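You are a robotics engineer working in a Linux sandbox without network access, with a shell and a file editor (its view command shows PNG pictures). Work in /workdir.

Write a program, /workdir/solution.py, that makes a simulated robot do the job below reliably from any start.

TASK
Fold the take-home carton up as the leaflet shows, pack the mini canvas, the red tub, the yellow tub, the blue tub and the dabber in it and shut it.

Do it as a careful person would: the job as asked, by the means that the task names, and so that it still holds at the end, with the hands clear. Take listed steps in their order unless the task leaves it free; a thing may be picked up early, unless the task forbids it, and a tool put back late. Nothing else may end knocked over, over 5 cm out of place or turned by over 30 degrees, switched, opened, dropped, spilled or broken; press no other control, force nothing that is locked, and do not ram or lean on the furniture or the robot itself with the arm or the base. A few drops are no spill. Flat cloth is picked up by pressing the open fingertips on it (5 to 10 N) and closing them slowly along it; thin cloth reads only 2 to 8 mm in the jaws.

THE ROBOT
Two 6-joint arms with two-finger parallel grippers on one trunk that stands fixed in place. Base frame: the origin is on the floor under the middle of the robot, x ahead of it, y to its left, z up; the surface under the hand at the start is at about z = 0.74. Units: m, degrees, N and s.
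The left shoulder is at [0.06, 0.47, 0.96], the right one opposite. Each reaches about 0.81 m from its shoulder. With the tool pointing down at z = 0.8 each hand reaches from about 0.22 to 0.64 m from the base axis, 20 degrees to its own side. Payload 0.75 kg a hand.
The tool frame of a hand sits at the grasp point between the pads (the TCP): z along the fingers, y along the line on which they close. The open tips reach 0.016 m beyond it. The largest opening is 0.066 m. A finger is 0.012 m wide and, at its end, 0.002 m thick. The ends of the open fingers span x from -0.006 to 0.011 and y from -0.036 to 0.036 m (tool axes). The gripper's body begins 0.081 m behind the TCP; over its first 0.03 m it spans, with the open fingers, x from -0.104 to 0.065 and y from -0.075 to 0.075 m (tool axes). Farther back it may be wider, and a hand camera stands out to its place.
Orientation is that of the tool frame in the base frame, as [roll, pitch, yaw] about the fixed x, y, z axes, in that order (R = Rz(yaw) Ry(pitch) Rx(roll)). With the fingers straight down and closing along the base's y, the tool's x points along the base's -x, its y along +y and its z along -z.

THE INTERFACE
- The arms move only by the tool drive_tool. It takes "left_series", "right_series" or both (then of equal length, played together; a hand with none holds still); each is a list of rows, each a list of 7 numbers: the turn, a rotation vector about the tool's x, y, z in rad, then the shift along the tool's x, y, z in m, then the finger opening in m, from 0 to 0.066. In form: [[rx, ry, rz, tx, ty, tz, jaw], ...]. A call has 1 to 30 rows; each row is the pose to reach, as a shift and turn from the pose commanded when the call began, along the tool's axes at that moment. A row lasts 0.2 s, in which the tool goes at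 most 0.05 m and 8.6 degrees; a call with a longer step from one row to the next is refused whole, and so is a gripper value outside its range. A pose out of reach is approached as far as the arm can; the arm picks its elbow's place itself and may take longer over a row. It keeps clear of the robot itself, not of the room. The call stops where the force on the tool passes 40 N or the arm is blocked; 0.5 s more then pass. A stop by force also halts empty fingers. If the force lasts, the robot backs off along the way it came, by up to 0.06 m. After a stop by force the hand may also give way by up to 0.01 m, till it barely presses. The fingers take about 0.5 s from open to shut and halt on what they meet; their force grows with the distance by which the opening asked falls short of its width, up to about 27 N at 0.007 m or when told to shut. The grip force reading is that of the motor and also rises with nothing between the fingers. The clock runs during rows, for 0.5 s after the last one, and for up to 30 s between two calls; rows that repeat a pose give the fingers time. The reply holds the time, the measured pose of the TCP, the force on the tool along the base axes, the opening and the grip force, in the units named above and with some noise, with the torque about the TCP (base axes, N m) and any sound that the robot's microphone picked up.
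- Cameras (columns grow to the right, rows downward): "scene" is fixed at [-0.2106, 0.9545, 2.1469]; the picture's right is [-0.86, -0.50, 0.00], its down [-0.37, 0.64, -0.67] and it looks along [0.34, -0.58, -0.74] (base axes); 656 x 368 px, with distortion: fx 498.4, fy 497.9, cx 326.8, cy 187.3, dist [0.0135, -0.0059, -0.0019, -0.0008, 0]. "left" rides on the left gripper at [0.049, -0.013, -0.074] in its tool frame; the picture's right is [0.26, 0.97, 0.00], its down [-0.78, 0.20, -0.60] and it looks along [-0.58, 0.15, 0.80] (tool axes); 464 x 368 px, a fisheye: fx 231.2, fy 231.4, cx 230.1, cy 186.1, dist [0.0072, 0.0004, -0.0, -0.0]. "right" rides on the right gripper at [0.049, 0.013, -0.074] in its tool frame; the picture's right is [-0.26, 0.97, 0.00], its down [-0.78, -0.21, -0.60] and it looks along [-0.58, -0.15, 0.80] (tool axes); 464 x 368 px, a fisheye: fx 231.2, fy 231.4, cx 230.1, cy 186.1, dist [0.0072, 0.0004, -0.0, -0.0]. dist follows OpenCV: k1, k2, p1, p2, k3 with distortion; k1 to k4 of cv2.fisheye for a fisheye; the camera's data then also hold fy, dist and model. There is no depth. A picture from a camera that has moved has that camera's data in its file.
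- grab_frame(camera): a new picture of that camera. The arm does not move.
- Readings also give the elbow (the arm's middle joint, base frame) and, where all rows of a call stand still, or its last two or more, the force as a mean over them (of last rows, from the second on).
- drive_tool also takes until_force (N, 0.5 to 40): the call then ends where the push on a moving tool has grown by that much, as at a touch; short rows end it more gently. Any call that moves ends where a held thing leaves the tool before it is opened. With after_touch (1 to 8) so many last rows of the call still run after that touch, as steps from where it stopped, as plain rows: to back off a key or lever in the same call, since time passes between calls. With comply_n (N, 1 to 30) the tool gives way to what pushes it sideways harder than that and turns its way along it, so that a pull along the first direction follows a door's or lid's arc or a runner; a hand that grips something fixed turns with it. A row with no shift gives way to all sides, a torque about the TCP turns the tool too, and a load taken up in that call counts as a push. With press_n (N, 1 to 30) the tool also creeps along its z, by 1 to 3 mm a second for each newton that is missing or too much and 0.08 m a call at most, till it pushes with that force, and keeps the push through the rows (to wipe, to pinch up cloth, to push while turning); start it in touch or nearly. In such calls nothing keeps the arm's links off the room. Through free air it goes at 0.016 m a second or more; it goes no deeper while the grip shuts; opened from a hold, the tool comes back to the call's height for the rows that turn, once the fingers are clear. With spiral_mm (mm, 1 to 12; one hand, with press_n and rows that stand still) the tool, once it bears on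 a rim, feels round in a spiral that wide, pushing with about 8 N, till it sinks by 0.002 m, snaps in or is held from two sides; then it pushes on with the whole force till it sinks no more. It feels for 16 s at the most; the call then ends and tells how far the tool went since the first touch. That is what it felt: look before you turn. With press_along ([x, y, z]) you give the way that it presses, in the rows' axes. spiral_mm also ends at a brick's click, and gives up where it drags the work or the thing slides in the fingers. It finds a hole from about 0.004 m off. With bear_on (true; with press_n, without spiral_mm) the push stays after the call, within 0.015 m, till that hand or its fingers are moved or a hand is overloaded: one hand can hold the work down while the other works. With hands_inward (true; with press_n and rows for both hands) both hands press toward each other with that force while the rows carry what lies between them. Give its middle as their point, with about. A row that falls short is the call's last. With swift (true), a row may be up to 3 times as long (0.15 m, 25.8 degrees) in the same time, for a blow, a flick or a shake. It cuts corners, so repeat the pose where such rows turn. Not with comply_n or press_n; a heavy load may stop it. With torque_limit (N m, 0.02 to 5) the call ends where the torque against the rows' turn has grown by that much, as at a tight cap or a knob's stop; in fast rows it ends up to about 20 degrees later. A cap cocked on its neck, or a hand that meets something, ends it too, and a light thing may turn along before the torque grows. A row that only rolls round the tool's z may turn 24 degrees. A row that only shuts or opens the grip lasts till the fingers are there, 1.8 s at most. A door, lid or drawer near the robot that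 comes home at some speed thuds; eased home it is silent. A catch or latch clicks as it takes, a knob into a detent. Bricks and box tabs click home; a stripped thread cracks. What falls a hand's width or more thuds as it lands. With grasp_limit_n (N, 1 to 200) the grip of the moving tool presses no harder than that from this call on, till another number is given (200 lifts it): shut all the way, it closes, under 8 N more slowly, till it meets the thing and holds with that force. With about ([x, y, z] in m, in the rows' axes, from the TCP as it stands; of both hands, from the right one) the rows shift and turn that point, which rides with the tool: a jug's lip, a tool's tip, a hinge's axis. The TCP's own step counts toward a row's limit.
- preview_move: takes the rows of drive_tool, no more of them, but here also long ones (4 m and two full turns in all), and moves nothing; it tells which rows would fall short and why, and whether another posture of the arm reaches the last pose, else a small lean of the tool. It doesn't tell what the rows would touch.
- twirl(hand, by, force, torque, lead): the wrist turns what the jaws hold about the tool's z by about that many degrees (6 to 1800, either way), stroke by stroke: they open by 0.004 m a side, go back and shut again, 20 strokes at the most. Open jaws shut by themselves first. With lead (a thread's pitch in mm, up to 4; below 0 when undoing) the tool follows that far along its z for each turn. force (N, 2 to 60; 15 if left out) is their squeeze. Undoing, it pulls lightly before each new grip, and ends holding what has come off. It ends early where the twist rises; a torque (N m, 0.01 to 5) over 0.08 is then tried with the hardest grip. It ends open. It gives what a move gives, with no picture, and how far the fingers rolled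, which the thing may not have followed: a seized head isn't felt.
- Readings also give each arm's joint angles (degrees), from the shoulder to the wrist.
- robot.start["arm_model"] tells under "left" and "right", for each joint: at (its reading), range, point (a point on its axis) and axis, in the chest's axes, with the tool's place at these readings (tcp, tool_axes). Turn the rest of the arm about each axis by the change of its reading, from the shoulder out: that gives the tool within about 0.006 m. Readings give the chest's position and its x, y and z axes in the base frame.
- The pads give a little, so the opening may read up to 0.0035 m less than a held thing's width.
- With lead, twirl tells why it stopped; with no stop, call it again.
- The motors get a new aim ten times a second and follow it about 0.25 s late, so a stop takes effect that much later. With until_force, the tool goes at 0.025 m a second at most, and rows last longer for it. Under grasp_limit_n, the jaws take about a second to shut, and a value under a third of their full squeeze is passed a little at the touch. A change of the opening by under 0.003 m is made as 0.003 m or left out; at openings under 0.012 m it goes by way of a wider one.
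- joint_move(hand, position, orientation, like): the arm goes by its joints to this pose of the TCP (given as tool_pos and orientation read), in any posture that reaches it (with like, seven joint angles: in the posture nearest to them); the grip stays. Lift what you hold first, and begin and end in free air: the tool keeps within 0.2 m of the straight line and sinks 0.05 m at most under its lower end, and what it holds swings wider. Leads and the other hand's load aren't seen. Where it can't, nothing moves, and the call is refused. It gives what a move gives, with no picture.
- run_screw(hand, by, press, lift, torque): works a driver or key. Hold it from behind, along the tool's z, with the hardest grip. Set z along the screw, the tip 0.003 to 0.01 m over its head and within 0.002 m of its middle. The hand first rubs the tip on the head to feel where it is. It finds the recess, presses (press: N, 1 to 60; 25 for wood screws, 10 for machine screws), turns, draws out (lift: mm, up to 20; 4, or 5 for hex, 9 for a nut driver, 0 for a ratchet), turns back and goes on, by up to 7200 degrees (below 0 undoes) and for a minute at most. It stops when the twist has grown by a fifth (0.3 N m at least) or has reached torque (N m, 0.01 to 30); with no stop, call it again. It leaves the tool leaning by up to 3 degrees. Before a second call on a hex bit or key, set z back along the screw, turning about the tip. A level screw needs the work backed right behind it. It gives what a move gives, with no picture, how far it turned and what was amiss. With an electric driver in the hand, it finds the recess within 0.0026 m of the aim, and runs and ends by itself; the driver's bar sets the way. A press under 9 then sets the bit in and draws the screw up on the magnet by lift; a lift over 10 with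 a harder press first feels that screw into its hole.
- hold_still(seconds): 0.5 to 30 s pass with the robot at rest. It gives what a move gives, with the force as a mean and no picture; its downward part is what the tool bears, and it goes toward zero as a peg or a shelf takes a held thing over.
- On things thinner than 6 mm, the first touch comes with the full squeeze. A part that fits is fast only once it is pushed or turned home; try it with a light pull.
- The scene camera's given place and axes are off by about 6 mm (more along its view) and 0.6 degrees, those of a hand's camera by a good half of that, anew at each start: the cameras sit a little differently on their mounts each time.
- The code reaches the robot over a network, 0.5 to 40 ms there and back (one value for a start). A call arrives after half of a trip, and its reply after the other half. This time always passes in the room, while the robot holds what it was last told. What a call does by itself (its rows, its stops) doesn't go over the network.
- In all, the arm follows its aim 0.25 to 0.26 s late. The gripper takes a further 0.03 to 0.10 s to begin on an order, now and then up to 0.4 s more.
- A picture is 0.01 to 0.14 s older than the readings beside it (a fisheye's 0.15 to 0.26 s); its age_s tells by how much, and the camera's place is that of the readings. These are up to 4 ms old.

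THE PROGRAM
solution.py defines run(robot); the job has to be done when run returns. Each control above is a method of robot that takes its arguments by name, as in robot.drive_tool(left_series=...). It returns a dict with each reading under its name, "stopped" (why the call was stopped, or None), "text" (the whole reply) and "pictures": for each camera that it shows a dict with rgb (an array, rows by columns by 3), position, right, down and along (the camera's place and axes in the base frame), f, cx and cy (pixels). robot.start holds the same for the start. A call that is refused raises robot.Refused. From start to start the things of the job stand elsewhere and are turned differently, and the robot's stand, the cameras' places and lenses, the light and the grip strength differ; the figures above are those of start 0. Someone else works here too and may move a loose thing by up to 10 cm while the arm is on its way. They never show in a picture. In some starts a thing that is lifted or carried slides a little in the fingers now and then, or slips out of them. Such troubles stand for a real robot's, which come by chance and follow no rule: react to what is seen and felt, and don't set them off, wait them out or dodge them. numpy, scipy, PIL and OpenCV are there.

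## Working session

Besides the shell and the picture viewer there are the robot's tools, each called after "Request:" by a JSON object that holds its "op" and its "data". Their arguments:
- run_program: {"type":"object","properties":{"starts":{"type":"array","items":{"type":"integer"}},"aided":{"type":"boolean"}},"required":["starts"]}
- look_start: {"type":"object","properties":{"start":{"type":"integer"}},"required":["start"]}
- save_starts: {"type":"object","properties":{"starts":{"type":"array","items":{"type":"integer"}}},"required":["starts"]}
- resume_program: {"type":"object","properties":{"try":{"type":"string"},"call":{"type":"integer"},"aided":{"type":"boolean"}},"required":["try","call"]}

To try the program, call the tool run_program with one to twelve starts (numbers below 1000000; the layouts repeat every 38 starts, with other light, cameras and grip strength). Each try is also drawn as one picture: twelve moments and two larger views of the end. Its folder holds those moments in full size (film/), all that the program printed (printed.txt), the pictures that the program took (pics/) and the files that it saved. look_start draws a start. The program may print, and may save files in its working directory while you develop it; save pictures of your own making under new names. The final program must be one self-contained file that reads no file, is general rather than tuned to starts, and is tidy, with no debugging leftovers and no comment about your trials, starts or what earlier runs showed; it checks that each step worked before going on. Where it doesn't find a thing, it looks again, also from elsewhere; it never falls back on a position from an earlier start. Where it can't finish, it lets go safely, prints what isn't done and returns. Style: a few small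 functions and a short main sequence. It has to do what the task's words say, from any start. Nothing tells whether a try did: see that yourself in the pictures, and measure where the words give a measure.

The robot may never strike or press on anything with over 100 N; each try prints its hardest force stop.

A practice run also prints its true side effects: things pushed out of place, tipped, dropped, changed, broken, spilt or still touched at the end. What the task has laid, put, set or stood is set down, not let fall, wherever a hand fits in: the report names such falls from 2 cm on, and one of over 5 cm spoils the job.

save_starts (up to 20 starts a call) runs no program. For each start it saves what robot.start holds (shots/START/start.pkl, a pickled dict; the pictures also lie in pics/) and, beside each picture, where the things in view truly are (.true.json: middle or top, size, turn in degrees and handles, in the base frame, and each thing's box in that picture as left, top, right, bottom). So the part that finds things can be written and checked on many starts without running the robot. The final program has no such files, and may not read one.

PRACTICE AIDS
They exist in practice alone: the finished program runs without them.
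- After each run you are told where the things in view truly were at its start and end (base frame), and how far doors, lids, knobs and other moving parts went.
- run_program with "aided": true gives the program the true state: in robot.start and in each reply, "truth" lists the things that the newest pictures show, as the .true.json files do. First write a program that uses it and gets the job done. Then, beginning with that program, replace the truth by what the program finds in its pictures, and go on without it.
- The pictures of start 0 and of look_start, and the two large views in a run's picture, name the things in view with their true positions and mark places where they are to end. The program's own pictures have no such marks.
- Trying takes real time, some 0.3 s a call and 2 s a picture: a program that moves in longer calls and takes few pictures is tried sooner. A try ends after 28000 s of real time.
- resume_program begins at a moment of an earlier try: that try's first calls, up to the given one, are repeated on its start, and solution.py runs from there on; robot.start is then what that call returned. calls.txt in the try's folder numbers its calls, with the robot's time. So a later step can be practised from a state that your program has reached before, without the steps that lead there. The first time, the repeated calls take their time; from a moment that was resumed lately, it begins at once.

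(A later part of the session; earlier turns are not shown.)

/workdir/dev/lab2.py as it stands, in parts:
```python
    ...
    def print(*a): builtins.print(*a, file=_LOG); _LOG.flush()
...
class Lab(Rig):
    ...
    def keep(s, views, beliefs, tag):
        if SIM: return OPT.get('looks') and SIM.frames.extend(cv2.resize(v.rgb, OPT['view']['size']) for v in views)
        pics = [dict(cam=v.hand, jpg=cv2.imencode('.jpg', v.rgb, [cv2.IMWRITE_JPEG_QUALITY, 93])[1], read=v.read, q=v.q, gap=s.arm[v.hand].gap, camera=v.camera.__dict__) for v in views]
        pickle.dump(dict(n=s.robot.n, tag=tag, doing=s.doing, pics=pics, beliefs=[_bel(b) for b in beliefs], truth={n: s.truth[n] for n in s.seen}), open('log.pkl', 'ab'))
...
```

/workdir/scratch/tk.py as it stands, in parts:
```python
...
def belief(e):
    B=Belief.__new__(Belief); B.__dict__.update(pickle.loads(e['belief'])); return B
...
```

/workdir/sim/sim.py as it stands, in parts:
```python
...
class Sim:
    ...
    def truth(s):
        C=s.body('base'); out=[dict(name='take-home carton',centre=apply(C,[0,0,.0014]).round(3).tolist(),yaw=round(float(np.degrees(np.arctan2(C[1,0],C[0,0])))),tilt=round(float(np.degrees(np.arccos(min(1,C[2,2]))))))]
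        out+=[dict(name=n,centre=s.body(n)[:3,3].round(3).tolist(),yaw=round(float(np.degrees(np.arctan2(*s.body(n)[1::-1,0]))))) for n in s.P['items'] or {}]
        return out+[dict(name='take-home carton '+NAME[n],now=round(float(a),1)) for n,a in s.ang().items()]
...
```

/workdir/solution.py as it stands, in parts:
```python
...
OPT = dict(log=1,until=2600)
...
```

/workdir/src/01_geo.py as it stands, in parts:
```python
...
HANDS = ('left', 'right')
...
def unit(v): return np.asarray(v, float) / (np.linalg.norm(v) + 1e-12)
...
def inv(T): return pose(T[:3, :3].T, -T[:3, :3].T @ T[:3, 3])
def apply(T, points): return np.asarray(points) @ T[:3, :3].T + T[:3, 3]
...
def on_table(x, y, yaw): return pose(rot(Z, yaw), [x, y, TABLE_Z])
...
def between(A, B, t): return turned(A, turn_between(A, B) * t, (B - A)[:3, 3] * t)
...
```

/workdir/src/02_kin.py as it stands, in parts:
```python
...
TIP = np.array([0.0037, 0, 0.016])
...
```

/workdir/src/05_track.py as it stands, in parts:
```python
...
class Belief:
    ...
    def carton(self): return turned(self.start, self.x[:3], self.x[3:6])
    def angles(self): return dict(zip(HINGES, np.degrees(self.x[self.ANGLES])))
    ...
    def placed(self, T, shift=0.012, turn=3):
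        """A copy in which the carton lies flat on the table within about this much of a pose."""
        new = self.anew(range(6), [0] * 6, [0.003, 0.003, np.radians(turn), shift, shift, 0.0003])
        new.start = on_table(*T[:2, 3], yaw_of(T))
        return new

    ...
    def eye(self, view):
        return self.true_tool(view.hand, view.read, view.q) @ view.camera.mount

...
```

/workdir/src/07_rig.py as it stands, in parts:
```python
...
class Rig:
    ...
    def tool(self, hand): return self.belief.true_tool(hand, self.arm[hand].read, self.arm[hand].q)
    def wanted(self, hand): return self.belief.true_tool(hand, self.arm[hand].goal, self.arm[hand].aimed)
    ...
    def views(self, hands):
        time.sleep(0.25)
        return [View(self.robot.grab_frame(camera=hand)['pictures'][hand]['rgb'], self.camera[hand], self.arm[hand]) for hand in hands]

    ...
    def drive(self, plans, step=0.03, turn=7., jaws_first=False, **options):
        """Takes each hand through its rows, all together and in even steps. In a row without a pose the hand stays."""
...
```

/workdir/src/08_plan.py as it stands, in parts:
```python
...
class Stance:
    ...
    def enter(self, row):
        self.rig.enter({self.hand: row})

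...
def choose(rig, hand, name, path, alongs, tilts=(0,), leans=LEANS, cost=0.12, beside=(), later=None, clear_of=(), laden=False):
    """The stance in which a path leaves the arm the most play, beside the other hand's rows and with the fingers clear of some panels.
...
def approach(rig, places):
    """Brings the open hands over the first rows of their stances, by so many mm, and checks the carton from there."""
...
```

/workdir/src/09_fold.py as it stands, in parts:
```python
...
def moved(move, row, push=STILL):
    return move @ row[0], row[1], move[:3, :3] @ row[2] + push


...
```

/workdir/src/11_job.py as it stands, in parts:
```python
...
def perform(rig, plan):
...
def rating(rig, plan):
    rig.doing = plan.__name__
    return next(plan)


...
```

View /workdir/runs/072_start235/film.png

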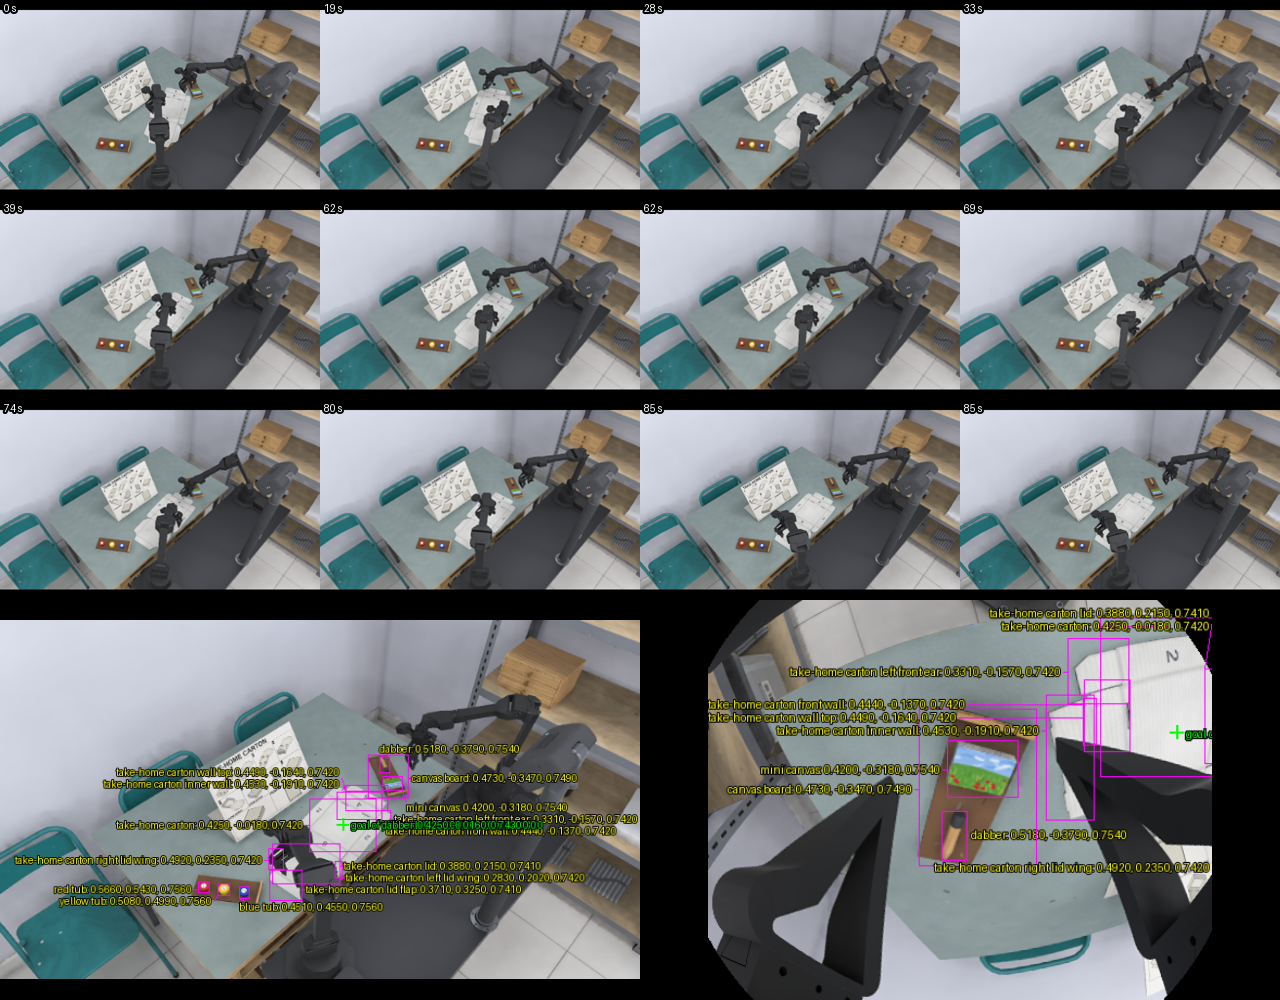

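```bash
cd /workdir && sed -n 1,42p runs/072_start235/calls.txt | cut -c1-260; ls runs/072_start235 runs/072_start235/pics | head -60; cat scratch/looks.py; head -12 runs/072_start233/log.txt | cut -c1-300; cat dev/*.py | head -150
```

```text
1 1.2 s drive_tool
2 1.4 s grab_frame
3 1.5 s grab_frame
4 2.6 s drive_tool
5 2.9 s grab_frame
6 3.0 s grab_frame
7 19.4 s drive_tool
8 19.7 s grab_frame
9 19.7 s grab_frame
10 21.4 s drive_tool
11 22.2 s drive_tool
12 23.3 s drive_tool
13 27.7 s drive_tool
14 31.6 s drive_tool
15 33.0 s drive_tool
16 34.3 s drive_tool
17 34.6 s grab_frame
18 34.6 s grab_frame
19 36.4 s drive_tool
20 37.7 s drive_tool
21 38.9 s drive_tool
22 39.1 s grab_frame
23 39.2 s grab_frame
24 62.2 s drive_tool
25 62.5 s grab_frame
26 62.5 s grab_frame
27 64.3 s drive_tool
28 65.0 s drive_tool
29 66.1 s drive_tool
30 68.9 s drive_tool
31 72.8 s drive_tool
32 74.2 s drive_tool
33 75.5 s drive_tool
34 75.8 s grab_frame
35 75.8 s grab_frame
36 77.6 s drive_tool
37 78.9 s drive_tool
38 80.3 s drive_tool
39 80.5 s grab_frame
40 80.6 s grab_frame
41 85.1 s drive_tool
42 85.1 s grab_frame
runs/072_start235:
calls.txt
film
film.png
log.pkl
log.txt
pics
printed.txt
solution.py
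states.pkl

runs/072_start235/pics:
000_left.json
000_left.png
000_right.json
000_right.png
000_scene.json
000_scene.png
002_left.json
002_left.png
003_right.json
003_right.png
005_left.json
005_left.png
006_right.json
006_right.png
009_right.json
009_right.png
010_left.json
010_left.png
020_left.json
020_left.png
021_right.json
021_right.png
026_left.json
026_left.png
027_right.json
027_right.png
030_right.json
030_right.png
031_left.json
031_left.png
041_left.json
041_left.png
042_right.json
042_right.png
047_left.json
047_left.png
048_right.json
048_right.png
050_scene.json
050_scene.png
exec(open('/workdir/scratch/nw.py').read())
run=sys.argv[1]; ns=[int(a) for a in sys.argv[2:]]; ims=[]
for e in rd(run):
    if e['n'] in ns:
        vs=[mkview(p) for p in e['pics']]
        best=max((revive(Belief,b).seeing(vs) for b in e['beliefs']),key=lambda b:b.score)
        for v in vs:
            B=best.fitted(v); ims.append(overlay(v,B,f"{e['n']} {v.hand} {B.share:.2f}"))
sheet(ims,3)
 see 6 lrlr 0.95 0.96x139 0.93x245 0.86x36 0.95x521 
 board 0.71 [0.384 0.386] 90 edge 0.31
 board 0.70 [ 0.424 -0.438] 90 edge 0.31
== mark 6 sideR
 here -44.6; (0,0,0) 1.6 (-1,0,0) 2.8 (-1,0,-1) 0.7 (-2,0,0) 0.4 (-1,0,1) 1.7 (0,0,-1) 4.7
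MOVE slide [ 0.4  -0.11] -5
 stances front r along 95 lean 0 tilt -12 side -1 score 12.7; back l along -104 lean 0 tilt 0 side 1 score 14.4;
 see 9 rl 0.94 0.90x114 0.94x289 
 see 18 lr 0.27 0.28x228 0.24x144 mm+47
UPSET 18 the carton does not look as expected
 see 23 lr 0.95 0.96x150 0.95x391 
  -> 23 t=34 [ 0.446 -0.11 ] -7  
BULK = np.array([(0, y, -92, 23) for y in (-56, -28, 0, 28, 56)] + [(-76, 0, -120, 33), (-35, 0, -120, 33), (42, -10, -88, 24), (42, 10, -88, 24), (0, 0, -160, 36), (0, 0, -200, 40)]) / 1000
CREASE_STIFFNESS = 5.
PARK = {h: pose(aim(-Z, Y), [0.33, 0.33 * k, 0.93]) for h, k in (('left', 1), ('right', -1))}

def other(h): return HANDS[h == 'left']
def raised(T, mm): return pose(T[:3, :3], T[:3, 3] + Z * mm / 1000)
def rest_after(angle): return 0.6 * (angle - 14)

def comfort(h, T):
    """How many degrees the arm has left to its nearest limit at this pose."""
    q = solve(h, T)[0]
    return min(70 - q[1], (q[2] - 25) / 2, q[4] - 12, 126 - q[4], (175 - abs(q[3])) / 2, (175 - abs(q[5])) / 2)

def room(T, panels, beside=()):
    """The least distance in mm from the gripper's body to the table, the robot's stand, the carton and the other gripper."""
    c = apply(T, BULK[:, :3]); gaps = [c[:, 2] - TABLE_Z, np.maximum(c[:, 0] - 0.19, c[:, 2] - 0.85)]
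    for F, (m, k) in zip(panels, HULLS):
        p = apply(inv(F), c); gaps.append(np.hypot(np.clip((p[:, :2] @ m.T - k).max(1), 0, None), p[:, 2]))
    gaps += [(np.linalg.norm(c[:, None] - apply(B, BULK[:, :3]), axis=2) - BULK[:, 3]).min(1) for B in beside]
    return 1000 * (np.min(gaps, 0) - BULK[:, 3]).min()

class Stance:
    """A hand astride a crease. Places are in mm: x outward from the crease, y along it, z up from the parent panel."""
    def __init__(s, rig, hand, name, along, lean, side):
        s.rig, s.hand, s.name, s.along, s.lean, s.side = rig, hand, name, along, lean, side
    def locate(s, panels=None):
        parent, point, axis, _ = PANELS[s.name]; out = np.cross(Z, axis)
        F = (s.rig.belief.frames() if panels is None else panels)[NAMES.index(parent)]
        s.frame = F @ pose(np.column_stack([out, np.cross(Z, out), Z]), point + abs(axis) * s.along / 1000 + Z * CARD / 2)
        return s
    def row(s, finger, tilt, x, z, gap, push=(0, 0, 0), y=0., jaw=None):
        """Puts the inner (-1) or outer (1) fingertip at a place; tilt leans the wrist inward."""
        R = rot(Y, -tilt) @ rot(X, s.lean) @ aim(-Z, s.side * X)
        corner = TIP + [-0.0049 * np.clip(R[2, 0] * 12, -1, 1), finger * s.side * gap / 2000, 0]
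        return s.frame @ pose(R, np.array([x, y, z]) / 1000 - R @ corner), max(0, gap if jaw is None else jaw) / 1000, s.frame[:3, :3] @ push
    def look(s, tag=''):
        s.rig.see(s.hand, tag); s.locate(); return s.rig.belief.angles()[s.name]
    def approach(s, row, height=70):
        s.rig.travel({s.hand: raised(row[0], height)}, {s.hand: row[1]})

def choose(rig, name, path, hands, alongs, leans=(-28, -14, 0, 14, 28), beside=(), cost=0.15):
    """The stance in which this path leaves the arm the most play."""
    panels = rig.belief.frames(); best = -np.inf, None
    for hand, along, lean, side in itertools.product(hands, alongs, leans, (1, -1)):
        stance = Stance(rig, hand, name, along, lean, side).locate(panels); poses = [r[0] for r in path(stance)]
        score = min(15, *(comfort(hand, T) for T in poses)) - cost * abs(lean)
        if score > best[0]: score = min(score, *(room(T, panels, beside) / 2 - cost * abs(lean) for T in poses))
        score -= abs(solve(hand, poses[0])[0] - rig.arm[hand].q).max() / 100
        if score > best[0]: best = score, stance
    st = best[1]; print(f' stance {name} {st.hand} along {st.along} lean {st.lean} side {st.side} score {best[0]:.1f}')
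    return st

def rim(length, angle):
    """The outer corner of a flap's free edge."""
    return np.array([length * cosd(angle) + 1.4 * sind(angle), length * sind(angle) - 1.4 - 1.4 * cosd(angle)])

def pry_path(st, length, start, top, press=13., inside=7):
    """One fingertip bears on the parent panel; the other takes the flap's edge round as the hand rolls."""
    level = -2.7 if start < 6 else -1.; edge = rim(length, start) + [inside, 0]
    overlap = edge[1] * cosd(level) - edge[0] * sind(level)
    def at(angle, push, spare, lift=0.):
        edge = rim(length, angle) + [inside, 0]; gap = np.sqrt(edge @ edge - overlap ** 2)
        tilt = np.degrees(np.arctan2(edge[1], edge[0]) - np.arctan2(overlap, gap)); gap -= 0.092 * overlap
        return st.row(-1, tilt, -inside, lift, min(66, gap + max(spare, 0)), (0, 0, -push), jaw=min(66, gap + spare))
    rest = max(start, rest_after(top) - 4)
    return ([at(start, 0, 7, 5), at(start, 0, 7, 2), at(start, press * .6, 7), at(start, press * .8, -9), at(start, press * .8, -9)]
            + [at(start + (top - start) * t, press, -9) for t in np.linspace(0, 1, int((top - start) / 6) + 2)[1:] ** 1.25]
            + [at(top, press, -9), at((top + rest) / 2, press * .6, -2), at(rest, 3, 2), at(rest, 0, 6, 5), at(rest, 0, 12, 7)])

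def pry(rig, name, length, hands, alongs, goal=26):
    """Lifts a flap off the table with one hand until it stays up at this angle."""
    angle = rig.belief.angles()[name]
    st = choose(rig, name, lambda s: pry_path(s, length, 0, 45)[2::8] + pry_path(s, length, 20, 66)[-5:-4], hands, alongs)
    st.approach(pry_path(st, length, angle, 45)[0], 40); angle = st.look('high')
    for _ in range(5):
        if angle > goal: return True
        top = min(angle + 46, 70); first = pry_path(st, length, angle, top)[0]
        rig.drive({st.hand: [first]}); angle = st.look('low')
        rows = pry_path(st, length, angle, top)
        rig.settle({st.hand: rows[0][0]}, 0.0015, 1)
        if OPT.get('log'):
            for part in (rows[1:5], rows[5:8], rows[8:-4], rows[-4:]):
                ok = rig.drive({st.hand: part}, grasp_limit_n=11); rig.state('pry', st.hand)
                if not ok: break
        else: ok = rig.drive({st.hand: rows[1:]}, grasp_limit_n=11)
        if not ok: rig.drive({st.hand: rows[-1:]})
        angle = st.look('pried'); rig.state('pried', st.hand)
    return angle > goal

class Holder:
    """The other hand's fingertips, pressing the carton down on the table."""
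    def __init__(s, rig, hand, name, inside, alongs, beside, force=8.):
        s.rig, s.hand, s.inside, s.force = rig, hand, inside, force; best = None
        s.stance = choose(rig, name, lambda st: [st.row(1, 0, -inside, 0, 0)], [hand], alongs, (-42, -30, -18, 18, 30, 42), beside, 0.05)
    def row(s, height=0., force=0.): return s.stance.row(1, 0, -s.inside, height, 0, (0, 0, -force))
    def against(s, push):
        T, jaw, down = s.row(0, s.force); return T, jaw, down - 0.7 * np.array(push) * [1, 1, 0]
    def press(s):
        s.stance.approach(s.row()); s.stance.look('hold')
        s.rig.drive({s.hand: [s.row(35), s.row(8), s.row(0, 3), s.row(0, s.force)]}, grasp_limit_n=200)
        s.rig.state('holding', s.hand); s.force += np.clip(24 - s.rig.arm[s.hand].force[2], -6, 8)
    def lift(s): s.rig.drive({s.hand: [s.row(0, 3), s.row(10), s.row(70)]})

def lay_path(st, length, start, top, overlap=11, gap=40):
    """The outer finger takes a raised flap by its edge, over the top and down."""
    def at(angle, load=1., back=0.):
        x, z = rim(length, angle) - [0, overlap] if angle < 90 else rim(length - overlap, angle)
        lever = np.interp(angle, [70, 100], [length, length - overlap])
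        across = load * CREASE_STIFFNESS * max(0, angle - max(start, rest_after(angle))) / lever
        down = load * np.interp(angle, [25, 60, 90, 130, 160], [5, 3, 1, 2, 0])
        return st.row(1, 0, x + back, z, gap, (-across * sind(angle) - down * cosd(angle), 0, across * cosd(angle) - down * sind(angle)))
    return [at(start, 0, 8)] + [at(a, 0.7) for a in np.linspace(start, top, int((top - start) / 10) + 2)]

def work(rig, hand, rows, holder, every, tag='', **options):
    """Drives one hand under load, a few rows at a time, while the holder braces the carton against it."""
    for k in range(0, len(rows), every):
        part = rows[k:k + every]
        ok = rig.drive({hand: part, holder.hand: [holder.against(r[2]) for r in part]}, **options)
        if OPT.get('log'):
            if OPT['log'] > 1: rig.snap(hand)
            rig.state(tag, hand, holder.hand)
        if not ok: return False
        rig.arm[hand].catch_up(0.7, 3)
    return True

def lay(rig, name, length, hand, alongs, hold_at, top=160):
    """Folds a raised flap right over, so that it springs back to upright."""
    angle = rig.belief.angles()[name]; path = lambda s: lay_path(s, length, angle, top)
    st = choose(rig, name, lambda s: path(s)[::5], [hand], alongs, (-28, -18, 18, 28))
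    holder = Holder(rig, other(hand), name, *hold_at, [r[0] for r in path(st)[::5]])
    st.approach(path(st)[0], 40); holder.press(); angle = st.look('lay')
    rig.drive({hand: path(st)[:1]}); rig.settle({hand: path(st)[0][0]}, 0.002, 1)
    work(rig, hand, path(st)[1:], holder, 3, 'lay'); rig.arm[hand].trim[:] = 0
    if OPT.get('log'): st.look('top')
    rig.drive({hand: [st.row(1, 0, -20, 30, 40), st.row(1, 0, 0, length + 25, 40)], holder.hand: [holder.against(0 * Z)] * 2})
    angle = st.look('laid'); rig.state('laid', hand)
    return holder

def ear_path(st, end, wall, radius=40, height=14):
    """The inner finger walks an ear round its crease, then the jaws press it flat on the side wall."""
    rows = []; lean_out = height / np.tan(np.radians(wall))
    def at(angle, gap, force=1., z=height):
        f = force * CREASE_STIFFNESS * 0.6 * (0.4 * angle + 8.5) / radius
        x, y = -radius * sind(angle) + 5 * cosd(angle), radius * cosd(angle) + 6 * sind(angle)
        return st.row(-1, 0, x + lean_out + 3, z, gap, (-f * cosd(angle), -f * sind(angle) * end, 0), y * end)
    shut = st.row(1, 0, lean_out + 3, height, 7, y=-radius * end * 0.9, jaw=0)
    return ([at(-14, 60, 0)] + [at(a, 60) for a in range(0, 136, 15)] + [at(150, 35), shut, shut]
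            + [at(150, 40, .7), at(120, 60, .3), at(85, 60, 0), at(80, 60, 0, 60)])

def fold_ear(rig, kind, k, hand, holder):
```

```bash
cd /workdir && for d in runs/06[0-9]_start* runs/072_*; do [ -f $d/log.txt ] && awk -v d=$d '/^MOVE slide/{m=$0; n=1; next} n&&/^UPSET/{u=$0} n&&/^  -> /{print d, m, "=>", $4,$5,$6,$7,$8, (u?"UPSET":""); n=0; u=""}' $d/log.txt; done | cut -c1-140 | awk '{print} END{print NR}' | tail -90
```

```text
runs/063_start114 MOVE slide [ 0.39 -0.13] 5 => [ 0.382 -0.128] 7  
runs/063_start115 MOVE slide [ 0.39 -0.11] -5 => [ 0.404 -0.109] -4  
runs/063_start117 MOVE slide [ 0.428 -0.15 ] -5 => [ 0.459 -0.14 ] -2 
runs/063_start117 MOVE slide [ 0.428 -0.15 ] -5 => [ 0.433 -0.15 ] -6 
runs/063_start119 MOVE slide [ 0.4  -0.11] -5 => [ 0.465 -0.108] -1  UPSET
runs/063_start119 MOVE slide [ 0.4  -0.11] -5 => [ 0.405 -0.11 ] -6 
runs/063_start120 MOVE slide [ 0.35 -0.07] -15 => [ 0.352 -0.071] -16  
runs/063_start59 MOVE slide [ 0.376 -0.07 ] -5 => [ 0.39 -0.068] -4  
runs/063_start61 MOVE slide [ 0.384 -0.05 ] -15 => [ 0.401 -0.059] -11  
runs/063_start63 MOVE slide [ 0.37 -0.09] 5 => [ 0.38 -0.092] 6  
runs/063_start64 MOVE slide [ 0.39 -0.09] -5 => [ 0.412 -0.069] -16  
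runs/063_start66 MOVE slide [ 0.436 -0.15 ] -5 => [ 0.428 -0.147] -4  
runs/064_start152 MOVE slide [ 0.39 -0.11] 5 => [ 0.382 -0.105] 7  
runs/064_start153 MOVE slide [ 0.39 -0.11] 5 => [ 0.389 -0.12 ] 6 
runs/064_start158 MOVE slide [ 0.37 -0.09] 5 => [ 0.36 -0.086] 6  
runs/064_start165 MOVE slide [ 0.39 -0.11] 5 => [ 0.385 -0.105] 6  
runs/064_start167 MOVE slide [ 0.37 -0.11] 15 => [ 0.39 -0.109] 14  
runs/064_start167 MOVE slide [ 0.37 -0.11] 15 => [ 0.375 -0.107] 14  
runs/064_start168 MOVE slide [ 0.4  -0.15] 5 => [ 0.396 -0.147] 5  
runs/064_start170 MOVE slide [ 0.37 -0.09] 5 => [ 0.371 -0.089] 3  
runs/064_start171 MOVE slide [ 0.39 -0.11] 5 => [ 0.391 -0.111] 5  
runs/064_start172 MOVE slide [ 0.37 -0.09] 5 => [ 0.361 -0.086] 6  
runs/064_start180 MOVE slide [ 0.436 -0.09 ] -15 => [ 0.438 -0.089] -17  
runs/072_start228 MOVE slide [ 0.39 -0.11] 5 => [ 0.381 -0.105] 7  
runs/072_start229 MOVE slide [ 0.39 -0.11] 5 => [ 0.403 -0.106] 8  
runs/072_start229 MOVE slide [ 0.39 -0.11] 5 => [ 0.393 -0.108] 4  
runs/072_start230 MOVE slide [ 0.37 -0.11] 15 => [ 0.366 -0.11 ] 14 
runs/072_start231 MOVE slide [ 0.428 -0.15 ] -5 => [ 0.431 -0.15 ] -7 
runs/072_start233 MOVE slide [ 0.4  -0.11] -5 => [ 0.446 -0.11 ] -7 UPSET
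runs/072_start233 MOVE slide [ 0.38 -0.11] 5 => [ 0.423 -0.112] -2  
runs/072_start234 MOVE slide [ 0.37 -0.09] 5 => [ 0.361 -0.089] 6  
runs/072_start235 MOVE slide [ 0.35 -0.03] -15 => [ 0.433 -0.018] 10  UPSET
runs/072_start235 MOVE slide [ 0.35 -0.03] -5 => [ 0.426 -0.019] 9  UPSET
runs/072_start237 MOVE slide [ 0.39 -0.11] 5 => [ 0.398 -0.109] 5  
runs/072_start238 MOVE slide [ 0.39 -0.13] 5 => [ 0.395 -0.129] 4  
35
```

```bash
cd /workdir && cat scratch/nw.py; cat b.sh r.sh; ls dev; cat dev/hooks.py 2>/dev/null | head -120; grep -v "^ see\|^==" runs/072_start235/printed.txt | head -20
```

```text
import sys,pickle,os,glob,types,time
os.environ['OMP_NUM_THREADS']=os.environ['OPENBLAS_NUM_THREADS']='1'
for f in sorted(glob.glob('/workdir/src/[01]*.py')): exec(compile(open(f).read(),f,'exec'))
cv2.setNumThreads(1); np.set_printoptions(suppress=True,linewidth=200)
def revive(cls,d): o=cls.__new__(cls); o.__dict__.update(d); return o
def mkview(p):
    rgb=p['rgb'] if 'rgb' in p else cv2.imdecode(p['jpg'],1)
    return View(rgb,revive(Camera,p['camera']),types.SimpleNamespace(hand=p['cam'],read=p['read'],q=p['q'],gap=p['gap']))
def rd(run):
    f=open(sorted(glob.glob(f'/workdir/runs/{run}*'))[0]+'/log.pkl','rb'); out=[]
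    while True:
        try: out.append(pickle.load(f))
        except EOFError: return out
def overlay(v,B,tag='',sc=1.):
    im=v.rgb[:,:,::-1].copy(); im[v.blind>0,0]=110; im=cv2.resize(im,None,fx=sc,fy=sc,interpolation=cv2.INTER_CUBIC)
    if B is not None and hasattr(B,'debug'):
        uv,n,kind,hidden,total,r=B.debug
        for p,k,h,t in zip(uv,kind,hidden,total):
            c=(120,60,60) if h else ((0,200,0) if k<2 else (200,200,0)) if t>.15 else (0,0,255) if k<2 else (0,140,255)
            cv2.circle(im,tuple(((p+.5)*sc).astype(int).tolist()),1,c,-1)
    im=cv2.rotate(im,cv2.ROTATE_180); cv2.putText(im,tag,(4,14),0,.5,(0,255,255),1); return im
def sheet(ims,cols):
    while len(ims)%cols: ims.append(ims[0]*0)
    cv2.imwrite('/workdir/scratch/a.png',np.vstack([np.hstack(ims[i:i+cols]) for i in range(0,len(ims),cols)]))
#!/bin/bash
# b.sh "OPT dict" [extra dev files]: development build
cd /workdir; O=${1:-"{}"}; shift; { cat src/[01]*.py; echo; echo "OPT = $O"; cat dev/lab2.py; for f in "$@"; do cat dev/$f; done; } > solution.py; python3 -m py_compile solution.py
#!/bin/bash
# r.sh try call "OPT" files...
T=$1; N=$2; shift 2; /workdir/b.sh "$@"
python3 - <<PY
import pickle,glob
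S=pickle.load(open(sorted(glob.glob('/workdir/runs/$T*'))[0]+'/states.pkl','rb'))
open('/workdir/solution.py','a').write('\nRESUME=($N,%r)\n'%S[$N])
PY
act1.py
act10.py
act11.py
act2.py
act3.py
act4.py
act5.py
act6.py
act7.py
act8.py
act9.py
cam0.py
core0.py
e1.py
e2.py
e3.py
e4.py
e5.py
e6.py
e7.py
e8.py
e9.py
el.py
eye1.py
f1.py
f2.py
f3.py
f4.py
f5.py
f6.py
f7.py
f8.py
g1.py
g2.py
g3.py
g4.py
g5.py
g6.py
geo1.py
h1.py
h2.py
i0.py
i1.py
i2.py
i3.py
j1.py
k1.py
k2.py
kin0.py
lab0.py
lab1.py
lab2.py
m1.py
model0.py
p1.py
p2.py
p3.py
p4.py
probe.py
raw.py
rig1.py
rig2.py
t_ear.py
t_from.py
t_lift.py
t_look.py
t_raise.py
t_score.py
t_seat.py
t_shut.py
t_start.py
t_sync.py
track0.py
track1.py
view0.py
which.py
```

```bash
cd /workdir && cat dev/lab2.py; cat dev/t_start.py dev/t_from.py; python3 scratch/looks.py 072_start235 9 18 26 35
```

```text
# ================================================================ development harness
import builtins, pickle, traceback
np.set_printoptions(suppress=True, linewidth=200)
SIM = globals().get('SIM'); OPT = globals().get('OPT', {})
if not SIM:
    _LOG = open('log.txt', 'w')
    def print(*a): builtins.print(*a, file=_LOG); _LOG.flush()
NICE = {'left side':'sideL','right side':'sideR','left front ear':'fearL','right front ear':'fearR','left back ear':'bearL','right back ear':'bearR','front wall':'front','wall top':'top','inner wall':'inner','back wall':'back','lid':'lid','lid flap':'flap','left lid wing':'wingL','right lid wing':'wingR'}
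VIEW = dict(az=-100, el=15, width=.45)
def _bel(b): return {k: v for k, v in b.__dict__.items() if k not in ('debug', 'views')}
def _revive(cls, d): o = cls.__new__(cls); o.__dict__.update(d); return o
class Counted:
    def __init__(s, robot, n=0): s._r = robot; s.n = n; s.start = robot.start; s.Refused = robot.Refused; s.rig = None; s.states = {}; s.clock = 0
    def __getattr__(s, name):
        def call(**kw):
            s.n += 1; r = getattr(s._r, name)(**kw); s.clock = r.get('clock', s.clock)
            if s.rig: s.rig.note(r)
            if name == 'grab_frame' and s.rig: s.rig.seen.update(s.rig.fresh)
            return r
        return call
class Lab(Rig):
    def __init__(s, robot):
        s.truth = {}; s.fresh = set(); s.seen = set(); s.said = {}; s.moan = None; s.step = 0; s.last_fit = ''; super().__init__(robot); s.note(robot.start); robot.rig = s
    def note(s, r):
        if r.get('truth'): s.fresh = set()
        for t in r.get('truth') or []:
            n = t['name'].replace('take-home ', '').replace('carton ', ''); n = NICE.get(n, n); s.truth[n] = t; s.fresh.add(n)
    def take(s, r):
        super().take(r)
        extra = [l for l in r['text'].split('\n') if l and not l.startswith(('left_', 'right_', 'clock', 'chest', 'stops so far', 'left joints', 'right joints'))]
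        if extra or r['stopped']:
            m = ' '.join(extra or [r['stopped']]).replace(', approached as far as the arm can', '').replace('(the readings are from after the stop)', '').replace('the commanded pose is now the measured one', '')[:170]; key = ''.join(c for c in m if c.isalpha())
            if key != s.moan: print('   !!', s.robot.n, m)
            s.moan = key
        if SIM and SIM.hits: print('   !! hits', s.robot.n, SIM.hits); SIM.hits = {}
    def views(s, hands):
        s.seen = set(); return super().views(hands)
    def keep(s, views, beliefs, tag):
        if SIM: return OPT.get('looks') and SIM.frames.extend(cv2.resize(v.rgb, OPT['view']['size']) for v in views)
        pics = [dict(cam=v.hand, jpg=cv2.imencode('.jpg', v.rgb, [cv2.IMWRITE_JPEG_QUALITY, 93])[1], read=v.read, q=v.q, gap=s.arm[v.hand].gap, camera=v.camera.__dict__) for v in views]
        pickle.dump(dict(n=s.robot.n, tag=tag, doing=s.doing, pics=pics, beliefs=[_bel(b) for b in beliefs], truth={n: s.truth[n] for n in s.seen}), open('log.pkl', 'ab'))
    def really(s, name, view):
        s.keep([view], [s.belief], name); t = s.truth.get(name) if name in s.seen else None
        return f"true {t['centre']} {t['yaw']}" if t else ''
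    def errors(s, b):
        out = {n: b.angles()[n] - s.truth[n]['now'] for n in HINGES if n in s.seen}
        if 'carton' in s.seen:
            t = s.truth['carton']; C = b.frames()[0]; out.update(mm=1000 * norm(C[:2, 3] - t['centre'][:2]), yaw=yaw_of(C) - t['yaw'])
        return out
    def told(s, views, beliefs, best):
        s.keep(views, beliefs, 'look'); e = s.errors(best)
        print(f" see {s.robot.n} {''.join(v.hand[0] for v in views)} {best.share:.2f} {best.fits}", ' '.join(f'{n}{v:+.0f}' for n, v in e.items() if abs(v) > (3.5 if n != 'mm' else 7)))
        if best.share > .5:
            wrong = {n: s.truth[n]['now'] for n in HINGES if abs(e.get(n, 0)) > 20}
            if wrong or e.get('mm', 0) > 25: print('WRONG', s.robot.n, {n: round(v) for n, v in e.items() if abs(v) > 20})
            if wrong and OPT.get('mend'): best.__dict__.update({k: v for k, v in best.guessing(wrong, 3).__dict__.items() if k in 'xP'})
    def report(s):
        a = s.belief.angles(); C = s.belief.carton(); was = s.__dict__.setdefault('reported', {}); out = []
        for n in HINGES:
            t = s.truth.get(n, {}).get('now', np.nan) if n in s.seen else np.nan
            if abs(a[n] - was.get(n, 0)) > 4 or abs(a[n] - t) > 6: out.append(f'{n}={a[n]:.0f}({t:.0f})'); was[n] = a[n]
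        print(f'  -> {s.robot.n} t={s.robot.clock:.0f}', C[:2, 3].round(3), round(yaw_of(C)), *out, 'tipped' * s.belief.tipped, f"tilt {s.truth.get('carton', {}).get('tilt')}" * int(a['back'] > 5))
    def state(s, tag, *hands, view=None, both=0):
        if not OPT.get('log', 1): return
        C = s.belief.carton(); out = f' #{s.robot.n} {tag}'
        for h in hands:
            a = s.arm[h]
            if h != hands[0] and not both: out += f' | hold {norm(a.force):.0f}'; continue
            out += f" | {h[0]} {(apply(inv(C) @ s.tool(h), TIP) * 1000).round(0)} e{(C[:3, :3].T @ (a.read - a.goal)[:3, 3] * 1000).round(0)} F{(C[:3, :3].T @ a.force).round(0)} gap {a.gap * 1000:.1f}/{a.grip:.0f}"
        new = {n: s.truth[n]['now'] for n in HINGES if n in s.fresh and abs(s.truth[n]['now'] - s.said.get(n, 0)) > 1.6}; s.said.update(new)
        t = s.truth.get('carton'); out += ' | ' + ' '.join(f'{n}={v:.0f}' for n, v in new.items()) + (f" | {t['centre']} {t['yaw']} {t['tilt']}" if t else '')
        print(out.replace('. ', ' ').replace('.]', ']').replace('  ', ' ').replace('[ ', '['))
        if SIM and OPT.get('touch'): print('      ', SIM.touch())
        if SIM and OPT.get('view'): SIM.view(**{**VIEW, **OPT['view']}, tag=tag)
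def mark(g, step):
    late = not isinstance(step, str) and g.robot.clock > OPT.get('until', 1e9)
    if not isinstance(step, str): g.step = [any(x is step for x in st) for st in STAGES].index(True); step = step.name
    if OPT.get('upto') == step or late: raise KeyboardInterrupt
    print(f'== mark {g.robot.n} {step}')
    d = {k: v for k, v in g.__dict__.items() if k not in ('robot', 'arm', 'belief', 'camera', 'bars')}
    d['done'] = [(x.what, x.name) for x, v in g.bars.items() if v == x.keep]
    d.update(arm={h: dict(a.__dict__, load=a.load and tuple(a.load)) for h, a in g.arm.items()}, camera={h: c.__dict__ for h, c in g.camera.items()}, belief=_bel(g.belief))
    if SIM: return pickle.dump((SIM.state(), pickle.dumps(d)), open(f"/workdir/scratch/marks/{OPT.get('id', 'a')}{g.robot.n}.pkl", 'wb'))
    g.robot.states[g.robot.n] = pickle.dumps(d); pickle.dump(g.robot.states, open('states.pkl', 'wb'))
def _grown(d):
    if len(d['x']) == 50: return d
    b = Belief(); at = [*range(20), *range(26, 35), *range(41, 50)]; b.x[at] = d['x']; b.P[np.ix_(at, at)] = d['P']; return dict(d, x=b.x, P=b.P)
def _rig(r):
    st = globals().get('RESUME')
    if not st: return Lab(r)
    d = pickle.loads(st[1]); g = _revive(Lab, d); g.arm = {h: _revive(Arm, dict({'adrift': False, **a}, load=a['load'] and Load(*a['load']))) for h, a in d['arm'].items()}
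    g.camera = {h: _revive(Camera, c) for h, c in d['camera'].items()}; g.belief = _revive(Belief, {'tipped': False, **_grown(d['belief']), 'views': None}); g.robot = r; r.rig = g; r.n = st[0]; g.on_lid = None
    g.bars = {x: x.keep for st in STAGES for x in st if (x.what, x.name) in d.get('done', [])}
    return g
def run(robot):
    g = _rig(Counted(robot))
    try:
        if 'main' in globals(): main(g)
        else:
            if not globals().get('RESUME'):
                if SIM and OPT.get('first'):
                    g.step = [any(x.name == OPT['first'] for x in st) for st in STAGES].index(True); setup(g)
                    g.bars = {x: -99 for x in itertools.takewhile(lambda x: x.name != OPT['first'], STAGES[g.step])}
                else: survey(g)
            for k, stage in list(enumerate(STAGES))[g.step:]:
                if k: g.locked = TRAY
                if k == 3 and OPT.get('nopack'): continue
                work_through(g, [x for x in stage if g.bars.get(x) != -99]); print('DONE', k, round(g.robot.clock))
            print('FINISHED')
    except KeyboardInterrupt: mark(g, 'end'); return g
    except (GaveUp, Upset) as why: print('GAVEUP', why)
    except Exception: print('ERROR', traceback.format_exc())
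    mark(g, 'end'); stand_back(g)
    if not SIM: g.robot.grab_frame(camera='scene')
    return g
def setup(g):
    t = g.truth['carton']; g.belief = g.belief.placed(on_table(*t['centre'][:2], t['yaw']), .003, 1).guessing({n: g.truth[n]['now'] for n in HINGES}, 2); g.near_edge = SIM.P['edge']
    g.boards = [on_table(x, y, yaw + 90) for x, y, yaw in SIM.P['boards'] or []]
    views = views_from(g, STATIONS[1])
    for hand, camera in g.camera.items(): camera.tint = table_tint([view for view in views if view.hand == hand])
    g.adopt(views, [g.belief])
def main(g):
    n = which(g)
    if n == 0: return probe(g)
    survey(g); S = {(x.what, x.name): x for st in STAGES for x in st}
    sides = [S['the sides', 'sideR'], S['the sides', 'sideL']]; wings = [S['the wings', 'wingL'], S['the wings', 'wingR']]; flap = S['the flap', 'flap']
    front = S['the front wall', 'front']._replace(progress=lambda g, n: g.angle('top', 'inner'), aim=40, least=36, keep=0)
    steps = [sides, sides[::-1], wings, [front, flap]][n % 4]
    STAGES[0] += steps; work_through(g, steps); print('FINISHED')
def main(g):
    g.locked = TRAY
    for k in OPT['stages']:
        for x in STAGES[k]: g.bars.pop(x, None)
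        work_through(g, STAGES[k]); print('DONE', k, round(g.robot.clock))
    print('FINISHED')
```

View /workdir/scratch/a.png

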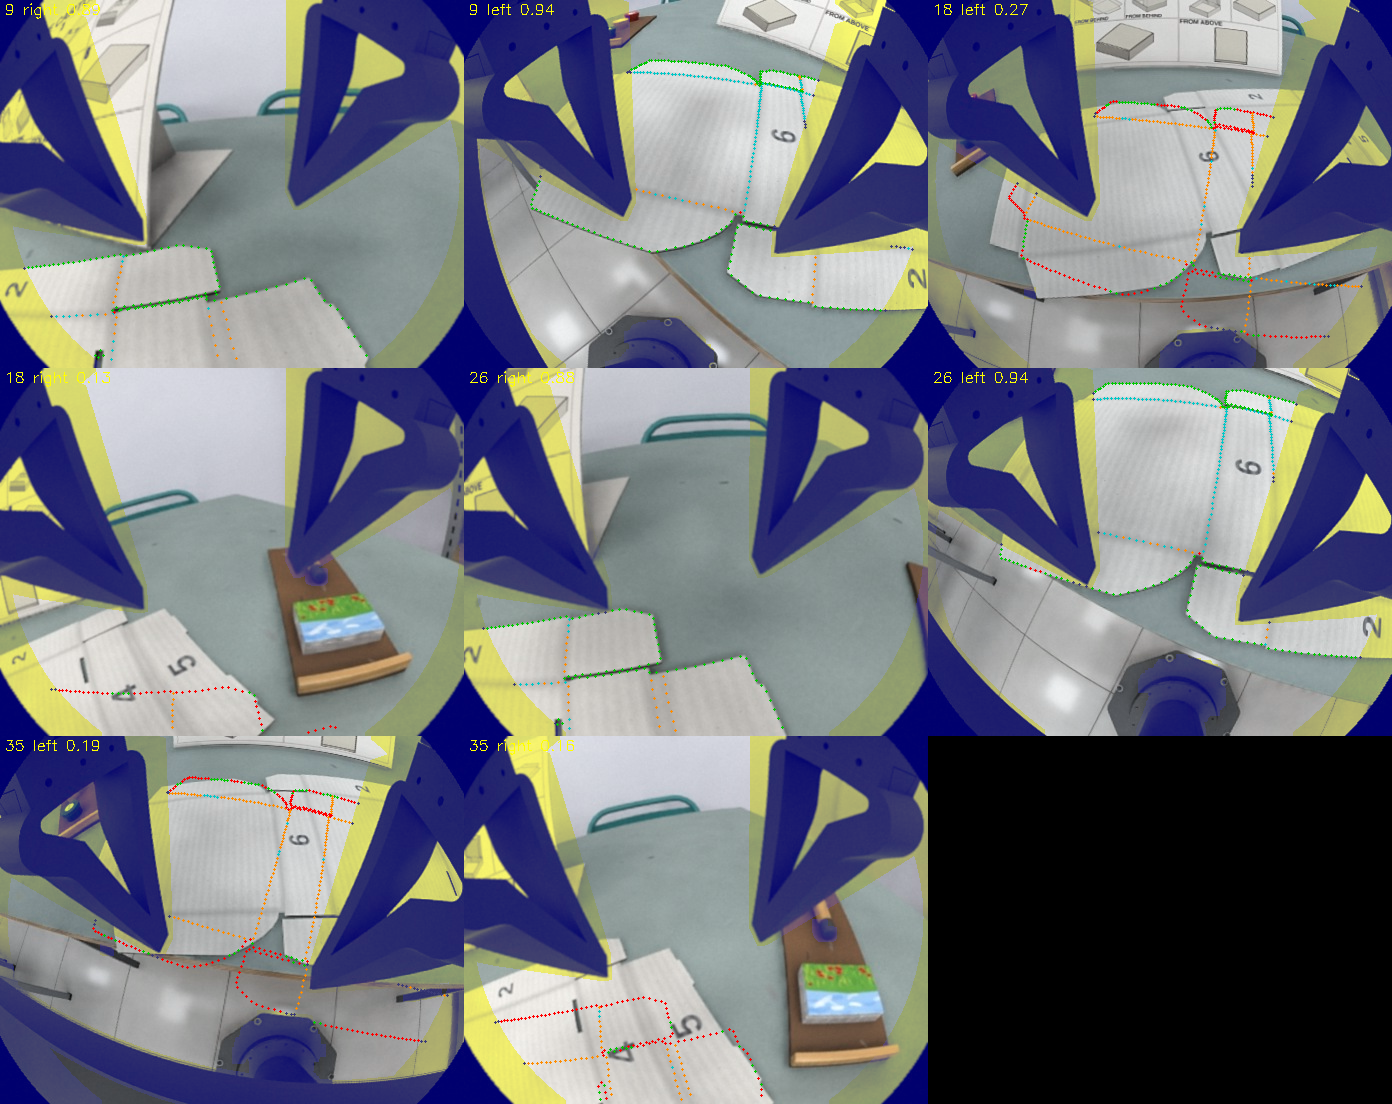

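```bash
cd /workdir && cat > dev/t_slide.py <<'EOF'
def slide(rig, target):
    notches = {'left': ('back', -104, 54.5, 8.5, 17), 'right': ('front', 94.6, 57.7, 13, 9)}
    DOWN = OPT.get('down', 1)

    def row(st, out, height, force=0., tilt=0.):
        _, along, seat, dx, dy = notches[st.hand]
        k = st.along / along
        return st.row(0, seat + out * dx, height, 0, tilt, -force * np.array([0.84, 0.54 * k, DOWN]), k * out * dy)

    def stance(hand, k, beside=()):
        def path(st): return [moved(m, row(st, 0.5, 0)) for m in (np.eye(4), target @ inv(rig.belief.carton()))]
        st = choose(rig, hand, notches[hand][0], path, [k * notches[hand][1]], (0, -12, -24, -34), (-30, -15, 0, 15, 30), 0.08, beside)
        before, after = (apply(T, TIP)[0] - rig.near_edge for T, _, _ in path(st))
        st.score -= 30 * (before < 0.01 and after > max(-0.01, before))
        return st, path(st)

    def tell(tag):
        t = rig.truth['carton']; C = on_table(*t['centre'][:2], t['yaw'])
        print(f' #{rig.robot.n} {tag}', *[f"| {h[0]} {(apply(inv(C) @ rig.tool(h), TIP) * 1000).round(1)} e{((rig.arm[h].read - rig.arm[h].goal)[:3, 3] * 1000).round(1)} F{rig.arm[h].force.round(0)}" for h in HANDS], t['centre'], t['yaw'])

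    pairs = [(right, stance('left', k, rows)[0]) for k in (1, -1) for right, rows in [stance('right', k)]]
    both = max(pairs, key=lambda pair: min(st.score for st in pair))
    yield min(st.score for st in both) if max(rig.belief.angles().values()) < 25 else -np.inf
    approach(rig, {st: (row(st, 1, 0), 50) for st in both})
    rig.enter({st.hand: row(st, 1, 10) for st in both}, 0.003)
    tell('entered')
    rig.outcomes = [{}]
    for at in ((1, -2.8, 0.5), (0.5, -2.8, 1.5), (0, -2.8, 2)):
        rig.drive({st.hand: [row(st, *at)] for st in both}); tell('seat')
    if OPT.get('snap'): rig.keep(rig.views(HANDS), [rig.belief], 'snap')
    move = target @ inv(rig.belief.carton())
    drag = {hand: unit((move @ rig.wanted(hand) - rig.wanted(hand))[:3, 3]) for hand in HANDS}
    for t in np.linspace(0, 1, 7)[1:]:
        m = between(rig.belief.carton(), target, t) @ inv(rig.belief.carton())
        rig.drive({st.hand: [moved(m, row(st, 0, -2.8, 2), drag[st.hand])] for st in both}, 0.012, 2.5); tell('drag')
    rig.belief = rig.belief.placed(target)
    rocking_free = [(0.25, -1), (0.7, 4), (0.7, 8, 0, 14), (0.7, 8, 0, -8), (0.7, 12, 0, 10), (0.7, 16)]
    rig.drive({st.hand: [moved(move, row(st, *at)) for at in rocking_free] for st in both}, turn=5); tell('free')

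def main(g):
    for k in range(OPT.get('n', 2)):
        move = slide(g, on_table(*OPT['to'])); rating(g, move); perform(g, move)
EOF
./r.sh 072_start235 6 "dict(log=1,to=(.35,-.03,-15),snap=1)" t_slide.py
```

```text
(no output)
```

Request:
{"op": "resume_program", "data": {"try": "072_start235", "call": 6, "aided": true}}

```text
start 235: the program ran to its end; ended at 53 s after 48 calls; force stops 0; side effects: none; picture: runs/073_start235/film.png
truly, at the start (base frame, m): take-home carton middle [0.465, -0.055, 0.741], turned 29.0 degrees; mini canvas middle [0.42, -0.318, 0.754], turned 60.0 degrees; take-home carton inside top [0.464, -0.053, 0.743], turned 29.0 degrees; red tub middle [0.566, 0.543, 0.756], turned 127.0 degrees; yellow tub middle [0.508, 0.499, 0.756], turned 167.0 degrees; blue tub middle [0.451, 0.455, 0.756], turned -153.0 degrees; dabber middle [0.518, -0.379, 0.754], turned 150.0 degrees; take-home carton left side middle [0.364, -0.111, 0.741], turned to 0.0 degrees (shut 90.0, open 0.0); take-home carton left back ear middle [0.305, -0.007, 0.741], turned to 0.0 degrees (shut 90.0, open 0.0); take-home carton lid middle [0.349, 0.151, 0.741], turned to -0.0 degrees (shut 90.0, open 0.0); take-home carton lid flap middle [0.295, 0.248, 0.741], turned to 0.0 degrees (shut 90.0, open 0.0); take-home carton right lid wing middle [0.44, 0.206, 0.741], turned to 0.0 degrees (shut 90.0, open 0.0); take-home carton back wall middle [0.406, 0.05, 0.741], turned to -0.0 degrees (shut 90.0, open 0.0); take-home carton left front ear middle [0.424, -0.218, 0.741], turned to -0.0 degrees (shut 90.0, open 0.0); take-home carton left lid wing middle [0.255, 0.102, 0.741], turned to 0.0 degrees (shut 90.0, open 0.0); take-home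 carton front wall middle [0.524, -0.16, 0.741], turned to -0.0 degrees (shut 90.0, open 0.0)
truly, at the end (base frame, m): take-home carton middle [0.348, -0.031, 0.742], turned -14.0 degrees; mini canvas middle [0.416, -0.323, 0.754], turned 63.0 degrees; take-home carton inside top [0.348, -0.03, 0.743], turned -14.0 degrees; red tub middle [0.566, 0.543, 0.756], turned 127.0 degrees; yellow tub middle [0.508, 0.499, 0.756], turned 167.0 degrees; blue tub middle [0.451, 0.455, 0.756], turned -153.0 degrees; dabber middle [0.516, -0.38, 0.754], turned 153.0 degrees; take-home carton lid flap middle [0.432, 0.306, 0.741], turned to 0.0 degrees (shut 90.0, open 0.0); take-home carton inner wall middle [0.305, -0.201, 0.742], turned to 0.1 degrees (shut 90.0, open 0.0); canvas board middle [0.47, -0.35, 0.749], turned 63.0 degrees; take-home carton lid middle [0.405, 0.198, 0.741], turned to 0.0 degrees (shut 90.0, open 0.0); take-home carton wall top middle [0.312, -0.175, 0.741], turned to 0.0 degrees (shut 90.0, open 0.0); take-home carton front wall middle [0.318, -0.148, 0.742], turned to -0.0 degrees (shut 90.0, open 0.0); take-home carton right front ear middle [0.43, -0.178, 0.742], turned to 0.2 degrees (shut 90.0, open 0.0); take-home carton left back ear middle [0.265, 0.113, 0.742], turned to 0.2 degrees (shut 90.0, open 0.0); tub board middle [0.507, 0.488, 0.749], turned 127.0 degrees
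truly, parts that move: take-home carton left side turns from 90 (shut) to 0 (open) degrees: 0 at the start, 0 to 0 on the way, 0 at the end; take-home carton left back ear turns from 90 (shut) to 0 (open) degrees: 0 at the start, 0 to 0.2 on the way, 0.2 at the end; take-home carton lid turns from 90 (shut) to 0 (open) degrees: -0 at the start, -0 to -0 on the way, 0 at the end; take-home carton lid flap turns from 90 (shut) to 0 (open) degrees: 0 at the start, 0 to 0 on the way, 0 at the end; take-home carton right lid wing turns from 90 (shut) to 0 (open) degrees: 0 at the start, 0 to 0 on the way, 0 at the end; take-home carton back wall turns from 90 (shut) to 0 (open) degrees: -0 at the start, -0 to -0 on the way, -0 at the end; take-home carton left front ear turns from 90 (shut) to 0 (open) degrees: -0 at the start, -0.1 to -0 on the way, -0.1 at the end; take-home carton left lid wing turns from 90 (shut) to 0 (open) degrees: 0 at the start, 0 to 0 on the way, 0 at the end
```

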